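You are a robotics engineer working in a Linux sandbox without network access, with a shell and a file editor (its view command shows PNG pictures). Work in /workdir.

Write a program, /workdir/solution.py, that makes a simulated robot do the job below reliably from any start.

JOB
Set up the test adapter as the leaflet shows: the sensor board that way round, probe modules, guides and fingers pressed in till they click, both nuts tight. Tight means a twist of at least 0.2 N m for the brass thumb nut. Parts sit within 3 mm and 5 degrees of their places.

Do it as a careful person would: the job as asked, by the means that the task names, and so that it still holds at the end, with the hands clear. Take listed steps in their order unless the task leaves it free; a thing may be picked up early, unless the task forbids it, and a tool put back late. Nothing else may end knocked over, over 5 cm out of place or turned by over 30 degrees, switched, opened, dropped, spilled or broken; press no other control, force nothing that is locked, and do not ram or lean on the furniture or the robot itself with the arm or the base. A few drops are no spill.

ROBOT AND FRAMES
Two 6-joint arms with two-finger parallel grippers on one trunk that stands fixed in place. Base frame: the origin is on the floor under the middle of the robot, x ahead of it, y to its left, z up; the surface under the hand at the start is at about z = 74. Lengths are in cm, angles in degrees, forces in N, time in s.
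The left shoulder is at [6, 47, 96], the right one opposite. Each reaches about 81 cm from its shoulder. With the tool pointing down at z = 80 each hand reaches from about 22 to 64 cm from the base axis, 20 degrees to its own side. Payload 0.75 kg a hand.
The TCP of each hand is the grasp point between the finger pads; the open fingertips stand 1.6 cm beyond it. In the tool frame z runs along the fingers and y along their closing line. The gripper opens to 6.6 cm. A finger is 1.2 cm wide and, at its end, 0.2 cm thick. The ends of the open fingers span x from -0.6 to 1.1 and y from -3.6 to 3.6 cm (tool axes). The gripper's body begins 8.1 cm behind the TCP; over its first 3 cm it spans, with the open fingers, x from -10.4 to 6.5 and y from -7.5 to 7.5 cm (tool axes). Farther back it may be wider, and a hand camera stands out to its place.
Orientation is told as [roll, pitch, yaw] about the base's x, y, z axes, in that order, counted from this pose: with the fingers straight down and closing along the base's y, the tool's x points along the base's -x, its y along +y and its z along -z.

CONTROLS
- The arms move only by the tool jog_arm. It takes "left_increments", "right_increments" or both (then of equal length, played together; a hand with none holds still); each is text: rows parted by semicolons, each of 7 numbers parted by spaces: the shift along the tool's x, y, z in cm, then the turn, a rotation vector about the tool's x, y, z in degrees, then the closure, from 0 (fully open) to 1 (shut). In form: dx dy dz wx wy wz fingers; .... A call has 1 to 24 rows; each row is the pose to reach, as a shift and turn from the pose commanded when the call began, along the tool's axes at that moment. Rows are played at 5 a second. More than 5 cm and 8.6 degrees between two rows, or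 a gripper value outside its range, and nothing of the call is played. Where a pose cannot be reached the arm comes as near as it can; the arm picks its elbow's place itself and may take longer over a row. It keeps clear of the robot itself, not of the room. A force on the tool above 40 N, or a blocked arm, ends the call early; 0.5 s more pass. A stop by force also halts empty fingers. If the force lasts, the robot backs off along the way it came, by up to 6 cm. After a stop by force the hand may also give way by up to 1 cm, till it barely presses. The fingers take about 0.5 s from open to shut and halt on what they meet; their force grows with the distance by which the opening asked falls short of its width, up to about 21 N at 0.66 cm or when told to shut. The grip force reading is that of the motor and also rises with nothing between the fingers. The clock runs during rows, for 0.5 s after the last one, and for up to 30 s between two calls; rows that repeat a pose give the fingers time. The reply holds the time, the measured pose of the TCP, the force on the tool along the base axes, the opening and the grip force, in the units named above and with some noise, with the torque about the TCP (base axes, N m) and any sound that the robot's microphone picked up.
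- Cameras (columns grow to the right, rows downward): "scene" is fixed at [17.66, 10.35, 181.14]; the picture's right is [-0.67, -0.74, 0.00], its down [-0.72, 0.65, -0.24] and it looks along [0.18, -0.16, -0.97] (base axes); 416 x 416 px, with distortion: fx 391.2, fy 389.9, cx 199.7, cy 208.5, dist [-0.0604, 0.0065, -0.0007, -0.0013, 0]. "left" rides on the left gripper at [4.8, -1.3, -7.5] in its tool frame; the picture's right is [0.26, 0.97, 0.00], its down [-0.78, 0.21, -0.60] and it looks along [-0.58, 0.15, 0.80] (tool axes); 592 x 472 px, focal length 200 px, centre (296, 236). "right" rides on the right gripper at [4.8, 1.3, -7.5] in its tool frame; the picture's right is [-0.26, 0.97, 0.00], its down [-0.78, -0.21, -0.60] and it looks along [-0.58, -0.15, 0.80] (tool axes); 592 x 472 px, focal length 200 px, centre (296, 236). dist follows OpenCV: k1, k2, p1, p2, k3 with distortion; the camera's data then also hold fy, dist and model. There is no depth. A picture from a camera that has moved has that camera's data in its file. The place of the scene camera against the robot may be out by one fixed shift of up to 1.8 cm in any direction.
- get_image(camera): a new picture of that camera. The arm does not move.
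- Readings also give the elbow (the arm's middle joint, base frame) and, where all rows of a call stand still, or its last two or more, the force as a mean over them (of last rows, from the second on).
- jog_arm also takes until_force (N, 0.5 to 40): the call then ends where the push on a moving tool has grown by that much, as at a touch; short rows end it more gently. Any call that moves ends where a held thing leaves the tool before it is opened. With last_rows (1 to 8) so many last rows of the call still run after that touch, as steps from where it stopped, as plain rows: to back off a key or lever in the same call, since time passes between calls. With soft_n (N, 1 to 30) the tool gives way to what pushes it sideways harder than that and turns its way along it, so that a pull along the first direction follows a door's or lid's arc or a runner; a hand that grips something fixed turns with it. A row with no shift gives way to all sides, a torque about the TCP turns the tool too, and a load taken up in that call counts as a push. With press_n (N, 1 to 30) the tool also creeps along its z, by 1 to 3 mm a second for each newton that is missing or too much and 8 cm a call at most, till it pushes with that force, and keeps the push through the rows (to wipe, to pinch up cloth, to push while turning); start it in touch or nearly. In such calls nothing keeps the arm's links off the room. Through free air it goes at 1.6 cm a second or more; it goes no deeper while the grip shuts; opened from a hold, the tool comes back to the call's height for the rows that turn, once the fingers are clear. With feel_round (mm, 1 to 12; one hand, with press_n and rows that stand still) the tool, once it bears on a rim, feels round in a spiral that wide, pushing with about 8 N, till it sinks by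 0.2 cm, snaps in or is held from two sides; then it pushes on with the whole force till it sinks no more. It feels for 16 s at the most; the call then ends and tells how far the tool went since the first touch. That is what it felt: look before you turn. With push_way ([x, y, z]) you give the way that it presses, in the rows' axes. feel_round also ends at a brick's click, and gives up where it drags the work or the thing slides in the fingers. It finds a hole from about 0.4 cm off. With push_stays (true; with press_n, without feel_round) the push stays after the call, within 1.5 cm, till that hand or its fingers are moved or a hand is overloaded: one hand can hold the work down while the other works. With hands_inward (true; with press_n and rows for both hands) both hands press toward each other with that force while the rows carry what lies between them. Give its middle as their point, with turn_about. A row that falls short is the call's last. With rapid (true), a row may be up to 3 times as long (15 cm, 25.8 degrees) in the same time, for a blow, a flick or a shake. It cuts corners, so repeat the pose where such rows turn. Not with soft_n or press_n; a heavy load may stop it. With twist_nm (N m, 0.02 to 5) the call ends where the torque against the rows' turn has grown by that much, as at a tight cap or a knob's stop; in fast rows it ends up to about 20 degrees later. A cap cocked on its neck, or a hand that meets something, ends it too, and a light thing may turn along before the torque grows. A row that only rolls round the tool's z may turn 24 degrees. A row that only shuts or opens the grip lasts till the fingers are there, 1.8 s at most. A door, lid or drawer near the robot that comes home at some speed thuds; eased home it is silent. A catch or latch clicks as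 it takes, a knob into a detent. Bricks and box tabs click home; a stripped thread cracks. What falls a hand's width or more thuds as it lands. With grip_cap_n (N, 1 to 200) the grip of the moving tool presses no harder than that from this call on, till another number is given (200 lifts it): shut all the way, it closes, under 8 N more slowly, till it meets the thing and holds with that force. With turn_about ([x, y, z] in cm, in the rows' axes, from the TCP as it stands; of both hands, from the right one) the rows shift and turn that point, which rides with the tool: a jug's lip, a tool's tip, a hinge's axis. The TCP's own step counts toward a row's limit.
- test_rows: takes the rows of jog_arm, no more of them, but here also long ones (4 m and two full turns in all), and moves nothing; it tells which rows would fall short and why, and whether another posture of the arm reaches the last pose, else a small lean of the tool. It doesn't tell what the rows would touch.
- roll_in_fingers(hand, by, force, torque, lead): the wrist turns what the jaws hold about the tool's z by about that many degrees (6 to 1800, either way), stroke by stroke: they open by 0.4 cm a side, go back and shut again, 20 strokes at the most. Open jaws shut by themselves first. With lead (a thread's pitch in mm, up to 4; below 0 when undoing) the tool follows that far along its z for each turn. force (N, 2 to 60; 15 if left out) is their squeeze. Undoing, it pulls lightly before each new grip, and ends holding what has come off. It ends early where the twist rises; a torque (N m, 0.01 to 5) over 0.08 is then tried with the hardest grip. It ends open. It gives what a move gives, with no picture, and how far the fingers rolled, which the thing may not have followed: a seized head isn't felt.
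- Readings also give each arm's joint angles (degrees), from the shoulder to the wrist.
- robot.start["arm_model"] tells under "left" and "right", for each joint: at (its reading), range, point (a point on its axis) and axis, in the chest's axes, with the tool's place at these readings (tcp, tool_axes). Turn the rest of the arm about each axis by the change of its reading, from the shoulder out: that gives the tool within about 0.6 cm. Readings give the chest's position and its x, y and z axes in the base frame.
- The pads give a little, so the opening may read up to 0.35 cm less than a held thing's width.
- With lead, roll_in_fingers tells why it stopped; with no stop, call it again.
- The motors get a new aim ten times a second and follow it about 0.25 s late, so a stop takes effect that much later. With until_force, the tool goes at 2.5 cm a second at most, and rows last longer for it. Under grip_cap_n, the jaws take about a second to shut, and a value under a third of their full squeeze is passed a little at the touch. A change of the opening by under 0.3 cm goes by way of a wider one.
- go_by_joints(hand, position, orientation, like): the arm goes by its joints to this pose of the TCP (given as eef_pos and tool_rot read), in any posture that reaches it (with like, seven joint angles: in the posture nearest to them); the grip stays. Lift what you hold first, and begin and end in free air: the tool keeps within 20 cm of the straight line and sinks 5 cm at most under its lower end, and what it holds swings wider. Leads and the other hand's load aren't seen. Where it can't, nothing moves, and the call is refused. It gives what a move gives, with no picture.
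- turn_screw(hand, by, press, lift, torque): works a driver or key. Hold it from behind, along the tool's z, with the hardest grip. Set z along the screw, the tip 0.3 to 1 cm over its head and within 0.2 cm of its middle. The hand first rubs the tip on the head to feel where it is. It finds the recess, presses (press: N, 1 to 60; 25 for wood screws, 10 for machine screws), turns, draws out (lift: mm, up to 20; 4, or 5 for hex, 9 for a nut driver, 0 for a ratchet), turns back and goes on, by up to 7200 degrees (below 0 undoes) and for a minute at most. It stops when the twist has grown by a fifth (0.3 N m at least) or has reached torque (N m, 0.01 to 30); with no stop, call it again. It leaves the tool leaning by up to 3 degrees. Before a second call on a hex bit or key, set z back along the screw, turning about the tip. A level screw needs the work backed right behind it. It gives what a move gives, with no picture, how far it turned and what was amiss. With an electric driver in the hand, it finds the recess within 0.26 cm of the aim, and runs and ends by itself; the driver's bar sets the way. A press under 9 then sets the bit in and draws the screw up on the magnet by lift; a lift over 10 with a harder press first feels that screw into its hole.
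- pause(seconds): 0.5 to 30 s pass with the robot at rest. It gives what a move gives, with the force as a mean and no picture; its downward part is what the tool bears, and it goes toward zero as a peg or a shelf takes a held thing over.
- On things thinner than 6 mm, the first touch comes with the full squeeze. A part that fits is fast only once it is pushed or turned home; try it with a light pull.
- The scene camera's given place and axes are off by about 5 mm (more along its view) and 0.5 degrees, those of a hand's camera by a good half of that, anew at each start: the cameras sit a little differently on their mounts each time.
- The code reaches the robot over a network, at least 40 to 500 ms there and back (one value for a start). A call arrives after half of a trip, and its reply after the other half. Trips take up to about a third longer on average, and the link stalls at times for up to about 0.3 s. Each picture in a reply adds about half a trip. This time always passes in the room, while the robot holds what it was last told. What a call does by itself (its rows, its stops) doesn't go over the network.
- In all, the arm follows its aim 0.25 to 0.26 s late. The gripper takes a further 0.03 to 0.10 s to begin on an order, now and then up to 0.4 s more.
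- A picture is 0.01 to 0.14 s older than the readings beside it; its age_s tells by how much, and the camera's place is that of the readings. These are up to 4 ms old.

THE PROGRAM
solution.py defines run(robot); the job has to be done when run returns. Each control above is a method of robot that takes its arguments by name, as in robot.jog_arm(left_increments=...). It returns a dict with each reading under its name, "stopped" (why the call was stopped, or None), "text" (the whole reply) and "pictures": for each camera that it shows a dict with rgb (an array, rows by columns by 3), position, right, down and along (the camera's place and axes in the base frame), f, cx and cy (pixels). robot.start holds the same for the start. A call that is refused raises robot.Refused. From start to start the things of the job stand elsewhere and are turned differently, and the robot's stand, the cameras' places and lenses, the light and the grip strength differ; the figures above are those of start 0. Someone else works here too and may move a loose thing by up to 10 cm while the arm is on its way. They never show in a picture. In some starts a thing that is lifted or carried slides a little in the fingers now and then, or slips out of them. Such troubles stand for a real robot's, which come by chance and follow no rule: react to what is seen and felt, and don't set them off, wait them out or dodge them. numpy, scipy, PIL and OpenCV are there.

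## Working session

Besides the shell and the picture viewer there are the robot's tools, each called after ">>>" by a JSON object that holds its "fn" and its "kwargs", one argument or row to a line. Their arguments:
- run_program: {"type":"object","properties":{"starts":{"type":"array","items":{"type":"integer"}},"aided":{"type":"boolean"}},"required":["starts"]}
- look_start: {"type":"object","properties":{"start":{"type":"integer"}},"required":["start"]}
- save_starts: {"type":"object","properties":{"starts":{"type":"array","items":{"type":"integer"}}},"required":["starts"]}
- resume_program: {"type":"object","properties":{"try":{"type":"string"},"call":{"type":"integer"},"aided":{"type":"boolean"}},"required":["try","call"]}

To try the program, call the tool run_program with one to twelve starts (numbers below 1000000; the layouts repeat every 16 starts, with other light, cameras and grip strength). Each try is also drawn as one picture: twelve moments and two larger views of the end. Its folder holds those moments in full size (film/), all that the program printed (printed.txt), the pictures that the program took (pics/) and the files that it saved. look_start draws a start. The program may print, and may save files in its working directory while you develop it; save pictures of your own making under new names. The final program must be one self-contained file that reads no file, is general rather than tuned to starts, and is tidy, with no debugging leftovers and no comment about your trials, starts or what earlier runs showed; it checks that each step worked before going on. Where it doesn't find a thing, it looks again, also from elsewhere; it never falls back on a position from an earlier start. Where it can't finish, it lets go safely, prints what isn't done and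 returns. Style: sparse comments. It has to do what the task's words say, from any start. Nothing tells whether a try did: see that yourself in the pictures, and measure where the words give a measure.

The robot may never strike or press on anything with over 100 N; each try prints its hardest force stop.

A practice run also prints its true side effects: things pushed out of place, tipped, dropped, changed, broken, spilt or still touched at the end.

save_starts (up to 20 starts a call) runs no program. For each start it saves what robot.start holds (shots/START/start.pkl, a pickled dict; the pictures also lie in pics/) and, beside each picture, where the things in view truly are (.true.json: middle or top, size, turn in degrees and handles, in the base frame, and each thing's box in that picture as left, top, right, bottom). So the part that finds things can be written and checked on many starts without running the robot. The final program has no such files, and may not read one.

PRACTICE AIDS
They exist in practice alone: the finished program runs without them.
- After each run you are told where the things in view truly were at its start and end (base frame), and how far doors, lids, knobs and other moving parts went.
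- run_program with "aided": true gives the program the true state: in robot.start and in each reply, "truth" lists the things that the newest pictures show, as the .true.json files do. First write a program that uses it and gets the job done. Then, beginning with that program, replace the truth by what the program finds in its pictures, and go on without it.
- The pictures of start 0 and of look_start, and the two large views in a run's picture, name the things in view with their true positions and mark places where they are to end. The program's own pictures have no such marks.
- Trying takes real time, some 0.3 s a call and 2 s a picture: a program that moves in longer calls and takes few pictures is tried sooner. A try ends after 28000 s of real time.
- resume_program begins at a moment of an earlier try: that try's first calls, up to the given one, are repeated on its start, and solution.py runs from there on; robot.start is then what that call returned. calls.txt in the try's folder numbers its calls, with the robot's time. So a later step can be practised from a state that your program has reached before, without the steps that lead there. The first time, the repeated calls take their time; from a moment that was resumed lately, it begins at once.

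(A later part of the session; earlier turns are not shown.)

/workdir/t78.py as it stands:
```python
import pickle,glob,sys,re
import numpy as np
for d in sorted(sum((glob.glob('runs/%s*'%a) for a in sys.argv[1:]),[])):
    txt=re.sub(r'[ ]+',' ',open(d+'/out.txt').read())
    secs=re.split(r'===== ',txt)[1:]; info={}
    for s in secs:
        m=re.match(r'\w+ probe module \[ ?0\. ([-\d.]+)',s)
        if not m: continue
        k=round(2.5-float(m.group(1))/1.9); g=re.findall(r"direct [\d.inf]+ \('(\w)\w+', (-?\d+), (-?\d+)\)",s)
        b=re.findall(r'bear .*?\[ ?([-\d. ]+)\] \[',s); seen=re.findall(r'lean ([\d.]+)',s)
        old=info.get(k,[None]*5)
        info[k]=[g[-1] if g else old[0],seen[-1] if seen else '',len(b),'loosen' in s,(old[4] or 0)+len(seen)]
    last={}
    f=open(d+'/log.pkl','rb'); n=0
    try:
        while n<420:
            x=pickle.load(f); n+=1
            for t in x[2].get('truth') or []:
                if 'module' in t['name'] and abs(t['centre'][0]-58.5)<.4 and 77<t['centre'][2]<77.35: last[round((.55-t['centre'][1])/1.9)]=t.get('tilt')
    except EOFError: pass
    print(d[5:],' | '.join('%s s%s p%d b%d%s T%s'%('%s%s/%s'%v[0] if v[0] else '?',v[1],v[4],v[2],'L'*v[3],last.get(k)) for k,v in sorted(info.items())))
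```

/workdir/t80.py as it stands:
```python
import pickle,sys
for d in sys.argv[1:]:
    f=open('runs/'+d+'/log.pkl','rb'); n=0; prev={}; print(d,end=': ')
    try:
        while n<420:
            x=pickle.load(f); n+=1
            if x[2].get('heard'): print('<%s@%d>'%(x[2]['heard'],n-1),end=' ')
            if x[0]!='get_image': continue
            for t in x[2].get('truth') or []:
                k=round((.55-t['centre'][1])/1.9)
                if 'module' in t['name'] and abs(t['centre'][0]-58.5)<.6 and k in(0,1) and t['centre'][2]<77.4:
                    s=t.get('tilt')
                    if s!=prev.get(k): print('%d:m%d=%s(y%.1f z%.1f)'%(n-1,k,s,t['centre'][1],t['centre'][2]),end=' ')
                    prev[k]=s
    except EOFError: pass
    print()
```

>>> {"fn": "run_program", "kwargs": {
  "starts": [1100,1101,1102,1103,1104,1105,1106,1107,1108,1109,1110,1111],
  "aided": true
}}

```text
start 1100: the program ran to its end; ended at 309 s after 152 calls; force stops 0; side effects: none; picture: runs/065_start1100/film.png
truly, at the start (base frame, cm): white board carrier middle [38.4, 23.4, 75.8], turned -65.0 degrees; green sensor board middle [46.4, 27.2, 76.0], turned -65.0 degrees; brown bridge bar middle [53.6, 30.5, 75.7], turned -65.0 degrees; short black sleeve middle [50.5, -7.0, 74.9], turned -94.0 degrees; tall silver sleeve middle [41.5, 5.5, 75.5], turned -73.0 degrees; short black sleeve middle [50.5, 0.3, 74.9], turned -66.0 degrees; tall silver sleeve middle [39.4, -1.7, 75.5], turned -80.0 degrees; red probe module middle [35.7, -24.6, 76.1], turned -68.0 degrees; blue probe module middle [39.3, -33.5, 76.1], turned -68.0 degrees; yellow probe module middle [41.1, -22.5, 76.1], turned -68.0 degrees; yellow probe module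 middle [42.9, -26.9, 76.1], turned -68.0 degrees; red probe module middle [37.5, -29.1, 76.1], turned -68.0 degrees; blue probe module middle [41.1, -38.0, 76.1], turned -68.0 degrees; black board guide middle [44.7, -31.4, 75.7], turned -68.0 degrees; brass thumb nut middle [75.7, -38.4, 74.7], turned -122.0 degrees; black board guide middle [46.4, -35.8, 75.7], turned -68.0 degrees
truly, at the end (base frame, cm): white board carrier middle [38.4, 23.4, 75.8], turned -65.0 degrees; green sensor board middle [46.4, 27.2, 76.0], turned -65.0 degrees; brown bridge bar middle [53.6, 30.5, 75.7], turned -65.0 degrees; short black sleeve middle [50.5, -7.0, 74.9], turned -94.0 degrees; tall silver sleeve middle [41.5, 5.5, 75.5], turned -73.0 degrees; short black sleeve middle [50.5, 0.3, 74.9], turned -66.0 degrees; tall silver sleeve middle [39.4, -1.7, 75.5], turned -80.0 degrees; red probe module middle [58.5, 0.6, 77.1], turned -88.0 degrees; blue probe module middle [58.5, -1.3, 77.1], turned 92.0 degrees; yellow probe module middle [58.5, -3.2, 77.2], turned -90.0 degrees; yellow probe module middle [42.7, -26.9, 76.1], turned -65.0 degrees; red probe module middle [37.5, -29.3, 76.1], turned -65.0 degrees; blue probe module middle [41.5, -38.0, 76.1], turned -65.0 degrees; black board guide middle [44.7, -31.2, 75.7], turned -65.0 degrees; brass thumb nut middle [75.7, -38.4, 74.7], turned -122.0 degrees; black board guide middle [46.8, -35.5, 75.7], turned -65.0 degrees
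red probe module: the red probe module has slid round in the fingers

start 1101: the program ran to its end; ended at 477 s after 226 calls; force stops 0; side effects: none; picture: runs/065_start1101/film.png
truly, at the start (base frame, cm): white board carrier middle [47.3, 30.6, 75.8], turned -94.0 degrees; green sensor board middle [56.1, 30.1, 76.0], turned -94.0 degrees; brown bridge bar middle [64.0, 29.6, 75.7], turned -94.0 degrees; short black sleeve middle [46.4, 1.1, 74.9], turned -56.0 degrees; tall silver sleeve middle [46.2, 8.4, 75.5], turned -90.0 degrees; short black sleeve middle [48.1, -3.9, 74.9], turned -117.0 degrees; tall silver sleeve middle [50.1, -12.1, 75.5], turned -126.0 degrees; red probe module middle [34.1, -28.4, 76.1], turned -55.0 degrees; blue probe module middle [39.6, -36.2, 76.1], turned -55.0 degrees; yellow probe module middle [38.8, -25.0, 76.1], turned -55.0 degrees; yellow probe module middle [41.6, -28.9, 76.1], turned -55.0 degrees; red probe module middle [36.9, -32.3, 76.1], turned -55.0 degrees; blue probe module middle [42.4, -40.1, 76.1], turned -55.0 degrees; black board guide middle [44.4, -32.8, 75.7], turned -55.0 degrees; brass thumb nut middle [63.6, -37.7, 74.7], turned -86.0 degrees; black board guide middle [47.1, -36.8, 75.7], turned -55.0 degrees
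truly, at the end (base frame, cm): white board carrier middle [47.3, 30.6, 75.8], turned -94.0 degrees; green sensor board middle [56.1, 30.1, 76.0], turned -94.0 degrees; brown bridge bar middle [64.0, 29.6, 75.7], turned -94.0 degrees; short black sleeve middle [46.4, 1.1, 74.9], turned -56.0 degrees; tall silver sleeve middle [46.2, 8.4, 75.5], turned -90.0 degrees; short black sleeve middle [48.1, -3.9, 74.9], turned -117.0 degrees; tall silver sleeve middle [50.1, -12.1, 75.5], turned -126.0 degrees; red probe module middle [58.5, 0.5, 77.1], turned -87.0 degrees; blue probe module middle [58.5, -1.4, 77.1], turned 93.0 degrees; yellow probe module middle [58.5, -3.3, 77.1], turned -90.0 degrees; yellow probe module middle [41.6, -28.4, 76.1], turned -51.0 degrees; red probe module middle [37.1, -32.0, 76.1], turned -51.0 degrees; blue probe module middle [43.2, -39.5, 76.1], turned -51.0 degrees; black board guide middle [44.6, -32.1, 75.7], turned -51.0 degrees; brass thumb nut middle [63.6, -37.7, 74.7], turned -86.0 degrees; black board guide middle [47.6, -35.8, 75.7], turned -52.0 degrees
red probe module: the red probe module has slid round in the fingers
yellow probe module: the yellow probe module is not in its holder

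start 1102: the program ran to its end; ended at 386 s after 159 calls; force stops 0; side effects: none; picture: runs/065_start1102/film.png
truly, at the start (base frame, cm): white board carrier middle [42.8, 18.9, 75.8], turned -66.0 degrees; green sensor board middle [50.9, 22.4, 76.0], turned -66.0 degrees; brown bridge bar middle [58.1, 25.6, 75.7], turned -66.0 degrees; short black sleeve middle [44.1, -1.3, 74.9], turned -95.0 degrees; tall silver sleeve middle [42.6, -5.0, 75.5], turned -103.0 degrees; short black sleeve middle [49.2, -13.0, 74.9], turned -84.0 degrees; tall silver sleeve middle [47.2, -18.5, 75.5], turned -58.0 degrees; red probe module middle [36.0, -28.7, 76.1], turned -58.0 degrees; blue probe module middle [41.1, -36.8, 76.1], turned -58.0 degrees; yellow probe module middle [40.9, -25.6, 76.1], turned -58.0 degrees; yellow probe module middle [43.4, -29.6, 76.1], turned -58.0 degrees; red probe module middle [38.5, -32.7, 76.1], turned -58.0 degrees; blue probe module middle [43.6, -40.9, 76.1], turned -58.0 degrees; black board guide middle [46.0, -33.7, 75.7], turned -58.0 degrees; brass thumb nut middle [63.3, -38.0, 74.7], turned -109.0 degrees; black board guide middle [48.5, -37.8, 75.7], turned -58.0 degrees
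truly, at the end (base frame, cm): white board carrier middle [42.8, 18.9, 75.8], turned -66.0 degrees; green sensor board middle [50.9, 22.4, 76.0], turned -66.0 degrees; brown bridge bar middle [58.1, 25.6, 75.7], turned -66.0 degrees; short black sleeve middle [44.1, -1.3, 74.9], turned -95.0 degrees; tall silver sleeve middle [42.6, -5.0, 75.5], turned -103.0 degrees; short black sleeve middle [49.2, -13.0, 74.9], turned -84.0 degrees; red probe module middle [58.5, 0.6, 77.1], turned 92.0 degrees; yellow probe module middle [43.5, -29.7, 76.1], turned -58.0 degrees; red probe module middle [38.5, -32.7, 76.1], turned -58.0 degrees; blue probe module middle [43.6, -40.9, 76.1], turned -58.0 degrees; black board guide middle [46.0, -33.7, 75.7], turned -58.0 degrees; brass thumb nut middle [63.3, -38.0, 74.7], turned -109.0 degrees; black board guide middle [48.5, -37.8, 75.7], turned -58.0 degrees; brass thumb nut middle [69.6, -35.8, 74.7], turned -128.0 degrees; white pressure finger middle [63.6, -19.4, 77.1], turned -82.0 degrees; orange pressure finger middle [64.8, -28.4, 77.8], turned -82.0 degrees

start 1103: the program ran to its end; ended at 236 s after 129 calls; force stops 0; side effects: none; picture: runs/065_start1103/film.png
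truly, at the start (base frame, cm): white board carrier middle [40.6, 30.4, 75.8], turned -127.0 degrees; green sensor board middle [47.6, 25.1, 76.0], turned -127.0 degrees; brown bridge bar middle [54.0, 20.3, 75.7], turned -127.0 degrees; short black sleeve middle [42.7, -1.6, 74.9], turned -112.0 degrees; tall silver sleeve middle [41.9, 4.4, 75.5], turned -59.0 degrees; short black sleeve middle [46.6, -5.8, 74.9], turned -118.0 degrees; tall silver sleeve middle [50.9, -3.2, 75.5], turned -83.0 degrees; red probe module middle [47.2, -19.2, 76.1], turned -122.0 degrees; blue probe module middle [42.2, -27.4, 76.1], turned -122.0 degrees; yellow probe module middle [52.2, -22.3, 76.1], turned -122.0 degrees; yellow probe module middle [49.6, -26.4, 76.1], turned -122.0 degrees; red probe module middle [44.7, -23.3, 76.1], turned -122.0 degrees; blue probe module middle [39.7, -31.5, 76.1], turned -122.0 degrees; black board guide middle [47.1, -30.5, 75.7], turned -122.0 degrees; brass thumb nut middle [67.0, -40.6, 74.7], turned -102.0 degrees; black board guide middle [44.6, -34.5, 75.7], turned -122.0 degrees
truly, at the end (base frame, cm): white board carrier middle [40.6, 30.4, 75.8], turned -127.0 degrees; green sensor board middle [47.6, 25.1, 76.0], turned -127.0 degrees; brown bridge bar middle [54.0, 20.3, 75.7], turned -127.0 degrees; short black sleeve middle [42.7, -1.6, 74.9], turned -112.0 degrees; tall silver sleeve middle [41.9, 4.4, 75.5], turned -59.0 degrees; short black sleeve middle [46.6, -5.8, 74.9], turned -118.0 degrees; tall silver sleeve middle [50.9, -3.2, 75.5], turned -83.0 degrees; red probe module middle [58.5, 0.6, 77.1], turned -87.0 degrees; blue probe module middle [58.5, -1.3, 77.1], turned -88.0 degrees; yellow probe module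 middle [58.5, -3.3, 77.1], turned -90.0 degrees; yellow probe module middle [49.7, -26.5, 76.1], turned -122.0 degrees; red probe module middle [44.8, -23.5, 76.1], turned -122.0 degrees; blue probe module middle [39.8, -31.6, 76.1], turned -122.0 degrees; black board guide middle [47.2, -30.6, 75.7], turned -121.0 degrees; brass thumb nut middle [67.0, -40.6, 74.7], turned -102.0 degrees; black board guide middle [44.7, -34.7, 75.7], turned -121.0 degrees

start 1104: the program ran to its end; ended at 214 s after 122 calls; force stops 0; side effects: none; picture: runs/065_start1104/film.png
truly, at the start (base frame, cm): white board carrier middle [38.7, 26.1, 75.8], turned -106.0 degrees; green sensor board middle [47.1, 23.7, 76.0], turned -106.0 degrees; brown bridge bar middle [54.7, 21.5, 75.7], turned -106.0 degrees; short black sleeve middle [43.7, -11.7, 74.9], turned -129.0 degrees; tall silver sleeve middle [43.5, -0.1, 75.5], turned -101.0 degrees; short black sleeve middle [50.0, 2.5, 74.9], turned -61.0 degrees; tall silver sleeve middle [39.8, -7.6, 75.5], turned -73.0 degrees; red probe module middle [46.1, -18.8, 76.1], turned -107.0 degrees; blue probe module middle [43.3, -28.0, 76.1], turned -107.0 degrees; yellow probe module middle [51.6, -20.5, 76.1], turned -107.0 degrees; yellow probe module middle [50.3, -25.1, 76.1], turned -107.0 degrees; red probe module middle [44.7, -23.4, 76.1], turned -107.0 degrees; blue probe module middle [41.9, -32.6, 76.1], turned -107.0 degrees; black board guide middle [48.9, -29.7, 75.7], turned -107.0 degrees; brass thumb nut middle [62.6, -40.3, 74.7], turned -94.0 degrees; black board guide middle [47.5, -34.3, 75.7], turned -107.0 degrees
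truly, at the end (base frame, cm): white board carrier middle [38.7, 26.1, 75.8], turned -106.0 degrees; green sensor board middle [47.1, 23.7, 76.0], turned -106.0 degrees; brown bridge bar middle [54.7, 21.5, 75.7], turned -106.0 degrees; short black sleeve middle [43.7, -11.7, 74.9], turned -129.0 degrees; tall silver sleeve middle [43.5, -0.1, 75.5], turned -101.0 degrees; short black sleeve middle [50.0, 2.5, 74.9], turned -61.0 degrees; tall silver sleeve middle [39.8, -7.6, 75.5], turned -73.0 degrees; red probe module middle [58.5, 0.5, 77.1], turned -87.0 degrees; blue probe module middle [58.5, -1.4, 77.1], turned -87.0 degrees; yellow probe module middle [58.5, -3.3, 77.1], turned -90.0 degrees; yellow probe module middle [50.2, -25.2, 76.1], turned -107.0 degrees; red probe module middle [44.7, -23.5, 76.1], turned -107.0 degrees; blue probe module middle [42.0, -32.7, 76.1], turned -107.0 degrees; black board guide middle [48.9, -29.8, 75.7], turned -107.0 degrees; brass thumb nut middle [62.6, -40.3, 74.7], turned -94.0 degrees; black board guide middle [47.5, -34.4, 75.7], turned -107.0 degrees

start 1105: the program ran to its end; ended at 280 s after 129 calls; force stops 0; side effects: none; picture: runs/065_start1105/film.png
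truly, at the start (base frame, cm): white board carrier middle [42.4, 26.4, 75.8], turned -72.0 degrees; green sensor board middle [50.8, 29.2, 76.0], turned -72.0 degrees; brown bridge bar middle [58.3, 31.7, 75.7], turned -72.0 degrees; short black sleeve middle [43.1, -0.3, 74.9], turned -94.0 degrees; tall silver sleeve middle [44.1, 4.3, 75.5], turned -103.0 degrees; short black sleeve middle [49.7, -2.2, 74.9], turned -84.0 degrees; tall silver sleeve middle [43.5, -12.8, 75.5], turned -51.0 degrees; red probe module middle [48.3, -26.5, 76.1], turned -124.0 degrees; blue probe module middle [42.9, -34.4, 76.1], turned -124.0 degrees; yellow probe module middle [53.1, -29.7, 76.1], turned -124.0 degrees; yellow probe module middle [50.4, -33.7, 76.1], turned -124.0 degrees; red probe module middle [45.6, -30.4, 76.1], turned -124.0 degrees; blue probe module middle [40.2, -38.4, 76.1], turned -124.0 degrees; black board guide middle [47.7, -37.7, 75.7], turned -124.0 degrees; brass thumb nut middle [64.0, -37.1, 74.7], turned -87.0 degrees; black board guide middle [44.9, -41.6, 75.7], turned -124.0 degrees
truly, at the end (base frame, cm): white board carrier middle [42.4, 26.4, 75.8], turned -72.0 degrees; green sensor board middle [50.8, 29.2, 76.0], turned -72.0 degrees; brown bridge bar middle [58.3, 31.7, 75.7], turned -72.0 degrees; short black sleeve middle [43.1, -0.3, 74.9], turned -94.0 degrees; tall silver sleeve middle [44.1, 4.3, 75.5], turned -103.0 degrees; short black sleeve middle [49.7, -2.2, 74.9], turned -84.0 degrees; tall silver sleeve middle [43.5, -12.8, 75.5], turned -51.0 degrees; red probe module middle [58.5, 0.4, 77.2], turned -88.0 degrees; blue probe module middle [58.5, -1.3, 77.1], turned -89.0 degrees; yellow probe module middle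 [58.5, -3.3, 77.1], turned -89.0 degrees; yellow probe module middle [50.2, -33.8, 76.1], turned -124.0 degrees; red probe module middle [45.4, -30.6, 76.1], turned -124.0 degrees; blue probe module middle [40.1, -38.5, 76.1], turned -124.0 degrees; black board guide middle [47.6, -37.8, 75.7], turned -124.0 degrees; brass thumb nut middle [64.0, -37.1, 74.7], turned -87.0 degrees; black board guide middle [44.9, -41.8, 75.7], turned -124.0 degrees

start 1106: the program ran to its end; ended at 263 s after 139 calls; force stops 0; side effects: none; picture: runs/065_start1106/film.png
truly, at the start (base frame, cm): white board carrier middle [39.7, 23.4, 75.8], turned -61.0 degrees; green sensor board middle [47.4, 27.7, 76.0], turned -61.0 degrees; brown bridge bar middle [54.3, 31.6, 75.7], turned -61.0 degrees; short black sleeve middle [49.9, -11.7, 74.9], turned -71.0 degrees; tall silver sleeve middle [40.1, -2.9, 75.5], turned -79.0 degrees; short black sleeve middle [45.7, 6.2, 74.9], turned -89.0 degrees; tall silver sleeve middle [57.3, -20.6, 75.5], turned -90.0 degrees; red probe module middle [39.8, -21.6, 76.1], turned -111.0 degrees; blue probe module middle [36.4, -30.6, 76.1], turned -111.0 degrees; yellow probe module middle [45.2, -23.6, 76.1], turned -111.0 degrees; yellow probe module middle [43.5, -28.1, 76.1], turned -111.0 degrees; red probe module middle [38.1, -26.1, 76.1], turned -111.0 degrees; blue probe module middle [34.7, -35.0, 76.1], turned -111.0 degrees; black board guide middle [41.9, -32.6, 75.7], turned -111.0 degrees; brass thumb nut middle [55.5, -31.5, 74.7], turned -77.0 degrees; black board guide middle [40.2, -37.1, 75.7], turned -111.0 degrees
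truly, at the end (base frame, cm): white board carrier middle [39.7, 23.4, 75.8], turned -61.0 degrees; green sensor board middle [47.4, 27.7, 76.0], turned -61.0 degrees; brown bridge bar middle [54.3, 31.6, 75.7], turned -61.0 degrees; short black sleeve middle [49.9, -11.7, 74.9], turned -71.0 degrees; tall silver sleeve middle [40.1, -2.9, 75.5], turned -79.0 degrees; short black sleeve middle [45.7, 6.2, 74.9], turned -89.0 degrees; tall silver sleeve middle [57.3, -20.6, 75.5], turned -90.0 degrees; red probe module middle [58.5, 0.6, 77.2], turned -89.0 degrees; blue probe module middle [58.5, -1.3, 77.1], turned -88.0 degrees; yellow probe module middle [58.4, -3.3, 77.2], turned 90.0 degrees; yellow probe module middle [43.5, -28.1, 76.1], turned -111.0 degrees; red probe module middle [38.1, -26.1, 76.1], turned -111.0 degrees; blue probe module middle [34.7, -35.1, 76.1], turned -111.0 degrees; black board guide middle [41.8, -32.6, 75.7], turned -111.0 degrees; brass thumb nut middle [55.5, -31.5, 74.7], turned -77.0 degrees; black board guide middle [40.2, -37.1, 75.7], turned -111.0 degrees

start 1107: the program ran to its end; ended at 257 s after 129 calls; force stops 0; side effects: none; picture: runs/065_start1107/film.png
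truly, at the start (base frame, cm): white board carrier middle [47.9, 32.5, 75.8], turned -107.0 degrees; green sensor board middle [56.3, 29.9, 76.0], turned -107.0 degrees; brown bridge bar middle [63.9, 27.6, 75.7], turned -107.0 degrees; short black sleeve middle [42.8, -10.3, 74.9], turned -90.0 degrees; tall silver sleeve middle [50.6, -0.1, 75.5], turned -89.0 degrees; short black sleeve middle [44.1, -3.5, 74.9], turned -127.0 degrees; tall silver sleeve middle [39.4, -6.0, 75.5], turned -61.0 degrees; red probe module middle [45.5, -27.3, 76.1], turned -94.0 degrees; blue probe module middle [44.8, -36.9, 76.1], turned -94.0 degrees; yellow probe module middle [51.2, -27.7, 76.1], turned -94.0 degrees; yellow probe module middle [50.9, -32.5, 76.1], turned -94.0 degrees; red probe module middle [45.1, -32.1, 76.1], turned -94.0 degrees; blue probe module middle [44.4, -41.6, 76.1], turned -94.0 degrees; black board guide middle [50.6, -37.3, 75.7], turned -94.0 degrees; brass thumb nut middle [70.6, -35.9, 74.7], turned -65.0 degrees; black board guide middle [50.2, -42.0, 75.7], turned -94.0 degrees
truly, at the end (base frame, cm): white board carrier middle [47.9, 32.5, 75.8], turned -107.0 degrees; green sensor board middle [56.3, 29.9, 76.0], turned -107.0 degrees; brown bridge bar middle [63.9, 27.6, 75.7], turned -107.0 degrees; short black sleeve middle [42.8, -10.3, 74.9], turned -90.0 degrees; tall silver sleeve middle [50.6, -0.1, 75.5], turned -89.0 degrees; short black sleeve middle [44.1, -3.5, 74.9], turned -127.0 degrees; tall silver sleeve middle [39.4, -6.0, 75.5], turned -61.0 degrees; red probe module middle [58.5, 0.6, 77.1], turned 92.0 degrees; blue probe module middle [58.5, -1.3, 77.1], turned 93.0 degrees; yellow probe module middle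 [58.4, -3.3, 77.2], turned -90.0 degrees; yellow probe module middle [50.6, -32.5, 76.1], turned -91.0 degrees; red probe module middle [44.9, -32.4, 76.1], turned -91.0 degrees; blue probe module middle [44.6, -42.0, 76.1], turned -91.0 degrees; black board guide middle [50.5, -37.3, 75.7], turned -91.0 degrees; brass thumb nut middle [70.6, -35.9, 74.7], turned -65.0 degrees; black board guide middle [50.4, -42.1, 75.7], turned -91.0 degrees

start 1108: the program ran to its end; ended at 260 s after 126 calls; force stops 0; side effects: none; picture: runs/065_start1108/film.png
truly, at the start (base frame, cm): white board carrier middle [50.4, 26.3, 75.8], turned -98.0 degrees; green sensor board middle [59.1, 25.2, 76.0], turned -98.0 degrees; brown bridge bar middle [66.9, 24.1, 75.7], turned -98.0 degrees; short black sleeve middle [46.4, 4.3, 74.9], turned -74.0 degrees; tall silver sleeve middle [57.6, 12.0, 75.5], turned -126.0 degrees; short black sleeve middle [50.5, -8.8, 74.9], turned -120.0 degrees; tall silver sleeve middle [43.8, -13.9, 75.5], turned -85.0 degrees; red probe module middle [41.9, -20.2, 76.1], turned -118.0 degrees; blue probe module middle [37.3, -28.7, 76.1], turned -118.0 degrees; yellow probe module middle [47.0, -23.0, 76.1], turned -118.0 degrees; yellow probe module middle [44.7, -27.2, 76.1], turned -118.0 degrees; red probe module middle [39.6, -24.4, 76.1], turned -118.0 degrees; blue probe module middle [35.1, -32.9, 76.1], turned -118.0 degrees; black board guide middle [42.4, -31.4, 75.7], turned -118.0 degrees; brass thumb nut middle [58.3, -29.0, 74.7], turned -77.0 degrees; black board guide middle [40.2, -35.6, 75.7], turned -118.0 degrees
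truly, at the end (base frame, cm): white board carrier middle [50.4, 26.3, 75.8], turned -98.0 degrees; green sensor board middle [59.1, 25.2, 76.0], turned -98.0 degrees; brown bridge bar middle [66.9, 24.1, 75.7], turned -98.0 degrees; short black sleeve middle [46.4, 4.3, 74.9], turned -74.0 degrees; tall silver sleeve middle [57.6, 12.0, 75.5], turned -126.0 degrees; short black sleeve middle [50.5, -8.8, 74.9], turned -120.0 degrees; tall silver sleeve middle [43.8, -13.9, 75.5], turned -85.0 degrees; red probe module middle [58.5, 0.5, 77.1], turned -88.0 degrees; blue probe module middle [58.5, -1.4, 77.1], turned -87.0 degrees; yellow probe module middle [58.5, -3.3, 77.2], turned 89.0 degrees; yellow probe module middle [44.7, -27.2, 76.1], turned -118.0 degrees; red probe module middle [39.6, -24.5, 76.1], turned -118.0 degrees; blue probe module middle [35.1, -33.0, 76.1], turned -118.0 degrees; black board guide middle [42.5, -31.5, 75.7], turned -118.0 degrees; brass thumb nut middle [58.3, -29.0, 74.7], turned -77.0 degrees; black board guide middle [40.2, -35.7, 75.7], turned -118.0 degrees

start 1109: the program ran to its end; ended at 225 s after 130 calls; force stops 0; side effects: none; picture: runs/065_start1109/film.png
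truly, at the start (base frame, cm): white board carrier middle [42.9, 24.2, 75.8], turned -97.0 degrees; green sensor board middle [51.7, 23.2, 76.0], turned -97.0 degrees; brown bridge bar middle [59.5, 22.2, 75.7], turned -97.0 degrees; short black sleeve middle [49.5, 0.9, 74.9], turned -66.0 degrees; tall silver sleeve middle [51.5, 9.3, 75.5], turned -123.0 degrees; short black sleeve middle [45.2, -0.1, 74.9], turned -88.0 degrees; tall silver sleeve middle [46.7, -12.9, 75.5], turned -58.0 degrees; red probe module middle [43.8, -21.7, 76.1], turned -119.0 degrees; blue probe module middle [39.1, -30.1, 76.1], turned -119.0 degrees; yellow probe module middle [48.9, -24.5, 76.1], turned -119.0 degrees; yellow probe module middle [46.5, -28.7, 76.1], turned -119.0 degrees; red probe module middle [41.5, -25.9, 76.1], turned -119.0 degrees; blue probe module middle [36.8, -34.2, 76.1], turned -119.0 degrees; black board guide middle [44.2, -32.9, 75.7], turned -119.0 degrees; brass thumb nut middle [67.5, -37.2, 74.7], turned -120.0 degrees; black board guide middle [41.9, -37.1, 75.7], turned -119.0 degrees
truly, at the end (base frame, cm): white board carrier middle [42.9, 24.2, 75.8], turned -97.0 degrees; green sensor board middle [51.7, 23.2, 76.0], turned -97.0 degrees; brown bridge bar middle [59.5, 22.2, 75.7], turned -97.0 degrees; short black sleeve middle [49.5, 0.9, 74.9], turned -66.0 degrees; tall silver sleeve middle [51.5, 9.3, 75.5], turned -123.0 degrees; short black sleeve middle [45.2, -0.1, 74.9], turned -88.0 degrees; tall silver sleeve middle [46.7, -12.9, 75.5], turned -58.0 degrees; red probe module middle [58.5, 0.6, 77.1], turned -87.0 degrees; blue probe module middle [58.5, -1.4, 77.1], turned -88.0 degrees; yellow probe module middle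 [58.5, -3.3, 77.1], turned -90.0 degrees; yellow probe module middle [46.5, -28.7, 76.1], turned -119.0 degrees; red probe module middle [41.4, -25.9, 76.1], turned -119.0 degrees; blue probe module middle [36.8, -34.4, 76.1], turned -119.0 degrees; black board guide middle [44.2, -32.9, 75.7], turned -119.0 degrees; brass thumb nut middle [67.5, -37.2, 74.7], turned -120.0 degrees; black board guide middle [41.9, -37.1, 75.7], turned -119.0 degrees

start 1110: the program ran to its end; ended at 247 s after 130 calls; force stops 0; side effects: none; picture: runs/065_start1110/film.png
truly, at the start (base frame, cm): white board carrier middle [54.4, 28.7, 75.8], turned -88.0 degrees; green sensor board middle [63.2, 29.1, 76.0], turned -88.0 degrees; brown bridge bar middle [71.1, 29.4, 75.7], turned -88.0 degrees; short black sleeve middle [43.3, 1.5, 74.9], turned -115.0 degrees; tall silver sleeve middle [48.4, 6.7, 75.5], turned -58.0 degrees; short black sleeve middle [50.4, -2.1, 74.9], turned -51.0 degrees; tall silver sleeve middle [39.5, -4.7, 75.5], turned -86.0 degrees; red probe module middle [44.0, -22.3, 76.1], turned -73.0 degrees; blue probe module middle [46.7, -31.5, 76.1], turned -73.0 degrees; yellow probe module middle [49.5, -20.6, 76.1], turned -73.0 degrees; yellow probe module middle [50.9, -25.2, 76.1], turned -73.0 degrees; red probe module middle [45.3, -26.9, 76.1], turned -73.0 degrees; blue probe module middle [48.1, -36.1, 76.1], turned -73.0 degrees; black board guide middle [52.3, -29.8, 75.7], turned -73.0 degrees; brass thumb nut middle [73.4, -33.7, 74.7], turned -104.0 degrees; black board guide middle [53.7, -34.4, 75.7], turned -73.0 degrees
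truly, at the end (base frame, cm): white board carrier middle [54.4, 28.7, 75.8], turned -88.0 degrees; green sensor board middle [63.2, 29.1, 76.0], turned -88.0 degrees; brown bridge bar middle [71.1, 29.4, 75.7], turned -88.0 degrees; short black sleeve middle [43.3, 1.5, 74.9], turned -115.0 degrees; tall silver sleeve middle [48.4, 6.7, 75.5], turned -58.0 degrees; short black sleeve middle [50.4, -2.1, 74.9], turned -51.0 degrees; tall silver sleeve middle [39.5, -4.7, 75.5], turned -86.0 degrees; red probe module middle [58.5, 0.5, 77.1], turned 92.0 degrees; blue probe module middle [58.5, -1.3, 77.1], turned -88.0 degrees; yellow probe module middle [58.5, -3.3, 77.2], turned -90.0 degrees; yellow probe module middle [50.9, -25.2, 76.1], turned -73.0 degrees; red probe module middle [45.3, -26.9, 76.1], turned -73.0 degrees; blue probe module middle [48.1, -36.1, 76.1], turned -73.0 degrees; black board guide middle [52.2, -29.8, 75.7], turned -73.0 degrees; brass thumb nut middle [73.4, -33.7, 74.7], turned -104.0 degrees; black board guide middle [53.6, -34.4, 75.7], turned -73.0 degrees

start 1111: the program ran to its end; ended at 236 s after 134 calls; force stops 0; side effects: none; picture: runs/065_start1111/film.png
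truly, at the start (base frame, cm): white board carrier middle [59.2, 24.3, 75.8], turned -57.0 degrees; green sensor board middle [66.6, 29.1, 76.0], turned -57.0 degrees; brown bridge bar middle [73.2, 33.5, 75.7], turned -57.0 degrees; short black sleeve middle [49.4, -11.5, 74.9], turned -115.0 degrees; tall silver sleeve middle [42.0, -9.0, 75.5], turned -129.0 degrees; short black sleeve middle [49.2, 5.7, 74.9], turned -91.0 degrees; tall silver sleeve middle [48.4, -18.0, 75.5], turned -55.0 degrees; red probe module middle [46.9, -23.5, 76.1], turned -127.0 degrees; blue probe module middle [41.2, -31.2, 76.1], turned -127.0 degrees; yellow probe module middle [51.6, -26.9, 76.1], turned -127.0 degrees; yellow probe module middle [48.7, -30.8, 76.1], turned -127.0 degrees; red probe module middle [44.1, -27.3, 76.1], turned -127.0 degrees; blue probe module middle [38.3, -35.0, 76.1], turned -127.0 degrees; black board guide middle [45.8, -34.6, 75.7], turned -127.0 degrees; brass thumb nut middle [58.8, -27.4, 74.7], turned -125.0 degrees; black board guide middle [43.0, -38.5, 75.7], turned -127.0 degrees
truly, at the end (base frame, cm): white board carrier middle [59.2, 24.3, 75.8], turned -57.0 degrees; green sensor board middle [66.6, 29.1, 76.0], turned -57.0 degrees; brown bridge bar middle [73.2, 33.5, 75.7], turned -57.0 degrees; short black sleeve middle [49.4, -11.5, 74.9], turned -115.0 degrees; tall silver sleeve middle [42.0, -9.0, 75.5], turned -129.0 degrees; short black sleeve middle [49.2, 5.7, 74.9], turned -91.0 degrees; tall silver sleeve middle [48.4, -18.0, 75.5], turned -55.0 degrees; red probe module middle [58.5, 0.5, 77.1], turned -89.0 degrees; blue probe module middle [58.5, -1.4, 77.1], turned -88.0 degrees; yellow probe module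 middle [58.5, -3.3, 77.2], turned -91.0 degrees; yellow probe module middle [48.7, -30.8, 76.1], turned -127.0 degrees; red probe module middle [44.0, -27.3, 76.1], turned -127.0 degrees; blue probe module middle [38.3, -35.0, 76.1], turned -127.0 degrees; black board guide middle [45.8, -34.6, 75.7], turned -127.0 degrees; brass thumb nut middle [58.8, -27.4, 74.7], turned -125.0 degrees; black board guide middle [43.0, -38.5, 75.7], turned -127.0 degrees
```

```bash
cd /workdir && python3 t78.py 065 && python3 t79.py 065 && python3 t80.py $(ls runs | grep 065_) && grep -h "straighten\|pop" runs/065_*/out.txt | cut -c1-150
```

```text
065_start1100 r64/47 s0.1 p1 b3 T1 | r64/43 s1.0 p1 b5 T2 | r0/47 s3.5 p1 b3 T1
065_start1101 r64/47 s0.2 p1 b5 T3 | r64/43 s0.8 p1 b5 T1 | r0/47 s3.4 p1 b4 T2
065_start1102 r64/47 s1.1 p1 b4 T1 | r64/43 s0.1 p1 b4 T1 | r0/47 s2.8 p1 b3 T0
065_start1103 r64/51 s0.3 p1 b5 T0 | r64/43 s0.9 p1 b4 T1 | r0/47 s2.5 p1 b3 T0
065_start1104 r64/51 s2.5 p1 b4 T2 | r64/47 s2.2 p1 b4 T1 | r0/47 s0.8 p1 b4 T2
065_start1105 r64/47 s2.1 p1 b4 T4 | r64/43 s0.1 p1 b4 T2 | r0/43 s0.8 p1 b3 T0
065_start1106 r64/51 s3.0 p1 b4 T1 | r64/43 s0.1 p1 b7 T0 | r0/47 s0.3 p1 b3 T1
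065_start1107 r64/47 s0.5 p1 b4 T1 | r64/43 s2.1 p1 b4 T2 | r0/47 s0.4 p1 b4 T4
065_start1108 r64/47 s2.2 p1 b3 T1 | r64/43 s0.7 p1 b4 T0 | r0/47 s0.4 p1 b3 T1
065_start1109 r64/47 s0.6 p1 b4 T1 | r64/43 s0.7 p1 b4 T1 | r0/47 s3.6 p1 b3 T2
065_start1110 r64/47 s2.0 p1 b3 T1 | r64/43 s0.2 p1 b5 T1 | r0/51 s2.9 p1 b1 T0
065_start1111 r64/47 s3.2 p1 b4 T2 | r64/43 s0.2 p1 b4 T0 | r0/43 s3.1 p1 b4 T2
slot 0
100 el42 sl 0.08 land 0.11 push 0.08,-0.24(1) seen 0.13 piv  -2.4 | bear -0.15,-0.52 | pre 0.05 T4 post 0.05 T1
101 el39 sl 0.08 land 0.06 push 0.04,-0.22(3) seen 0.10 piv  -9.8 | bear -0.34,-0.56 | pre 0.05 T4 post -0.05 T3
102 el36 sl 0.07 land 0.08 push 0.08,-0.22(2) seen 0.14 piv  -5.5 | bear -0.23,-0.44 | pre 0.15 T6 post 0.05 T1
103 el45 sl 0.10 land 0.08 push 0.10,-0.15(5) seen 0.07 piv  -6.5 | bear -0.26,-0.56 | pre 0.15 T6 post 0.05 T0
104 el46 sl 0.11 land 0.20 push 0.12,-0.25(4) seen 0.23 piv  -5.7 | bear -0.17,-0.39 | pre 0.05 T3 post -0.05 T2
105 el45 sl 0.08 land 0.21 push 0.07,-0.26(4) seen 0.13 piv  -9.0 | bear -0.31,-0.47 | pre 0.05 T2 post -0.15 T5
106 el44 sl 0.11 land -0.01 push 0.02,-0.18(5) seen 0.21 piv  -6.6 | bear -0.14,-0.36 | pre -0.05 T2 post -0.05 T4
107 el40 sl 0.08 land 0.11 push 0.08,-0.24(2) seen 0.14 piv  -4.7 | bear -0.21,-0.54 | pre 0.05 T5 post -0.05 T1
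108 el42 sl 0.08 land 0.02 push 0.00,-0.31(2) seen 0.11 piv  -4.8 | bear -0.02,-0.27 | pre 0.05 T3 post -0.05 T1
109 el40 sl 0.08 land 0.10 push 0.16,-0.23(3) seen 0.10 piv  -5.3 | bear -0.22,-0.48 | pre 0.15 T6 post 0.05 T1
110 el40 sl 0.08 land 0.07 push 0.07,-0.26(1) seen 0.15 piv  -4.7 | bear -0.13,-0.44 | pre 0.05 T3 post 0.05 T1
111 el43 sl 0.08 land 0.10 push -0.07,-0.23(4) seen 0.09 piv -11.1 | bear -0.23,-0.50 | pre 0.05 T2 post -0.15 T5
slot 1
100 el46 sl 0.07 land 0.12 push 0.12,-0.23(3) seen 0.18 piv  -6.2 | bear -0.27,-0.51 | pre 0.15 T7 post 0.05 T1
101 el42 sl 0.06 land 0.04 push 0.01,-0.29(5) seen 0.18 piv  -9.2 | bear -0.30,-0.45 | pre 0.15 T6 post -0.05 T1
102 el38 sl 0.05 land 0.10 push 0.09,-0.29(2) seen 0.11 piv  -4.5 | bear -0.21,-0.47 | pre 0.15 T6 post 0.05 T1
103 el39 sl 0.06 land 0.13 push 0.12,-0.23(3) seen 0.15 piv  -6.7 | bear -0.20,-0.53 | pre 0.15 T6 post -0.05 T0
104 el46 sl 0.09 land 0.10 push 0.16,-0.26(5) seen 0.23 piv  -5.2 | bear -0.18,-0.39 | pre 0.05 T3 post -0.05 T1
105 el42 sl 0.06 land 0.13 push 0.09,-0.24(2) seen 0.16 piv  -4.3 | bear -0.16,-0.46 | pre 0.15 T6 post 0.05 T2
106 el33 sl-0.10 land 0.15 push 0.13,-0.25(1) seen 0.20 piv  -8.2 | bear -0.16,-0.57 | pre 0.05 T7 post -0.05 T1
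107 el42 sl 0.06 land 0.04 push 0.05,-0.30(2) seen 0.18 piv  -7.6 | bear -0.16,-0.37 | pre 0.15 T6 post 0.05 T2
108 el39 sl 0.06 land 0.13 push 0.11,-0.33(2) seen 0.15 piv  -5.4 | bear -0.17,-0.47 | pre 0.05 T5 post -0.05 T0
109 el40 sl 0.06 land 0.13 push 0.12,-0.22(1) seen 0.14 piv  -8.4 | bear -0.25,-0.54 | pre 0.15 T5 post -0.05 T1
110 el38 sl 0.06 land 0.15 push 0.07,-0.24(4) seen 0.09 piv  -8.9 | bear -0.30,-0.51 | pre 0.05 T6 post -0.05 T2
111 el43 sl 0.06 land 0.14 push 0.14,-0.25(2) seen 0.14 piv  -4.8 | bear -0.23,-0.53 | pre 0.15 T6 post -0.05 T0
065_start1100: <snap@77> 79:m0=1(y0.6 z77.1) <snap@111> 113:m1=1(y-1.3 z77.1) <snap@144> 148:m1=2(y-1.3 z77.1) 
065_start1101: <snap@94> 96:m0=3(y0.5 z77.1) <snap@133> 135:m1=1(y-1.4 z77.1) <snap@218> 
065_start1102: <snap@90> 92:m0=1(y0.6 z77.1) <snap@122> 124:m1=1(y-1.3 z77.1) <snap@151> 
065_start1103: <snap@62> 64:m0=0(y0.6 z77.1) <snap@95> 97:m1=0(y-1.4 z77.1) <snap@121> 125:m1=1(y-1.3 z77.1) 
065_start1104: <snap@54> 56:m0=2(y0.5 z77.1) <snap@85> 87:m1=1(y-1.4 z77.1) <snap@114> 
065_start1105: <snap@58> 60:m0=5(y0.4 z77.2) 62:m0=4(y0.4 z77.2) <snap@91> 93:m1=2(y-1.3 z77.1) <snap@121> 
065_start1106: <snap@64> 66:m0=4(y0.5 z77.2) <snap@101> 103:m0=2(y0.5 z77.2) 103:m1=1(y-1.4 z77.1) 106:m0=1(y0.6 z77.2) <snap@131> 135:m1=0(y-1.3 z77.1) 
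065_start1107: <snap@56> 58:m0=1(y0.5 z77.1) 61:m0=0(y0.5 z77.1) <snap@90> 92:m1=2(y-1.3 z77.1) 95:m0=1(y0.6 z77.1) <snap@121> 
065_start1108: <snap@53> 55:m0=1(y0.5 z77.1) <snap@86> 88:m1=0(y-1.4 z77.1) <snap@118> 
065_start1109: <snap@56> 58:m0=1(y0.6 z77.1) <snap@88> 90:m1=1(y-1.4 z77.1) <snap@122> 
065_start1110: <snap@57> 59:m0=1(y0.6 z77.1) <snap@88> 90:m1=2(y-1.4 z77.1) 92:m1=1(y-1.4 z77.1) <snap@122> 
065_start1111: <snap@62> 64:m0=5(y0.4 z77.2) 66:m0=4(y0.5 z77.1) 68:m0=3(y0.5 z77.1) <snap@97> 99:m0=2(y0.5 z77.1) 99:m1=0(y-1.4 z77.1) <snap@126> 
  straighten [-1.73  0.93  0.  ] [ 0.09  0.2  -0.05] [-10.4, -7.1, 2.9]
  straighten [ 0.15 -0.46  0.  ] [ 0.05  0.16 -0.04] [-11.9, -9.0, 1.6]
  straighten [ 2.58 -0.19  0.  ] [ 0.08  0.07 -0.07] [11.3, 8.1, 3.8]
  straighten [ 3.45 -0.66  0.  ] [ 0.09  0.07 -0.08] [-13.2, -10.6, 2.8]
  straighten [ 3.97 -0.9   0.  ] [ 0.09  0.07 -0.08] [-13.1, -10.2, 2.6]
  straighten [ 2.39 -0.84  0.  ] [ 0.04  0.08 -0.07] [-13.9, -10.5, 0.3]
  straighten [ 2.45 -0.44  0.  ] [ 0.07  0.09 -0.07] [-13.3, -10.8, 2.5]
  straighten [-0.58  0.61  0.  ] [-0.05  0.06 -0.  ] [-6.1, -6.1, 2.6]
  straighten [-1.13  0.88  0.  ] [ 0.03  0.11 -0.02] [-13.0, -10.9, 3.6]
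  straighten [0.29 0.3  0.  ] [ 0.07  0.16 -0.08] [-14.0, -10.2, 3.4]
  straighten [0.68 0.21 0.  ] [ 0.02  0.13 -0.09] [-5.1, -4.9, 1.0]
  straighten [1.68 0.25 0.  ] [ 0.07  0.19 -0.04] [5.9, 2.9, 2.4]
  straighten [1.01 0.21 0.  ] [ 0.04  0.21 -0.05] [-12.6, -9.5, 2.5]
  straighten [ 3.41 -0.5   0.  ] [ 0.09  0.02 -0.09] [-2.6, -1.9, 1.7]
  straighten [ 3.32 -0.22  0.  ] [ 0.13  0.05 -0.1 ] [-14.4, -10.1, 4.5]
  straighten [ 3.41 -0.26  0.  ] [ 0.13  0.05 -0.09] [-14.1, -10.1, 4.4]
  straighten [-1.48  1.02  0.  ] [ 0.08  0.14 -0.09] [-4.8, -4.3, 3.0]
  straighten [2.   0.08 0.  ] [0.03 0.07 0.02] [-13.1, -10.8, 4.1]
  straighten [ 1.43 -0.18  0.  ] [ 0.13  0.25 -0.14] [-15.4, -11.7, 2.9]
  straighten [-1.11  0.72  0.  ] [ 0.04  0.1  -0.04] [-16.8, -12.6, 4.2]
  straighten [ 1.6  -0.22 -0.  ] [ 0.14  0.21 -0.09] [1.3, -0.5, 4.8]
  straighten [0.07 0.14 0.  ] [ 0.03  0.1  -0.01] [-14.4, -10.8, 2.7]
  straighten [-0.89  0.88  0.  ] [ 0.05  0.13 -0.11] [-12.9, -9.3, 1.3]
  straighten [0.42 0.23 0.  ] [ 0.07  0.15 -0.08] [-3.8, -3.1, 3.0]
  straighten [ 2.33 -0.98  0.  ] [ 0.01  0.08 -0.08] [-0.7, -2.4, 3.6]
  straighten [ 2.48 -1.    0.  ] [ 0.02  0.09 -0.08] [-14.8, -10.0, 3.3]
  straighten [ 2.61 -1.05  0.  ] [ 0.02  0.09 -0.08] [-13.3, -9.4, 2.4]
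  straighten [-0.1   0.75  0.  ] [ 0.05  0.11 -0.05] [-5.1, -3.4, 3.5]
  straighten [ 3.01 -0.75  0.  ] [ 0.04  0.04 -0.07] [-1.2, -1.8, 2.8]
  straighten [ 2.76 -0.62  0.  ] [ 0.06  0.08 -0.07] [-15.0, -10.6, 1.0]
  straighten [ 2.69 -0.57  0.  ] [ 0.06  0.08 -0.07] [-12.9, -10.8, 2.8]
  straighten [ 4.55 -1.7   0.  ] [ 0.05  0.   -0.09] [8.5, 6.2, 1.3]
  straighten [ 4.4  -1.55  0.  ] [ 0.08  0.04 -0.1 ] [-15.1, -12.3, 4.0]
  straighten [ 4.33 -1.39  0.  ] [ 0.09  0.05 -0.1 ] [-16.0, -13.0, 4.9]
  straighten [-1.05  0.92  0.  ] [-0.01  0.06 -0.05] [-4.4, -3.7, 2.3]
```

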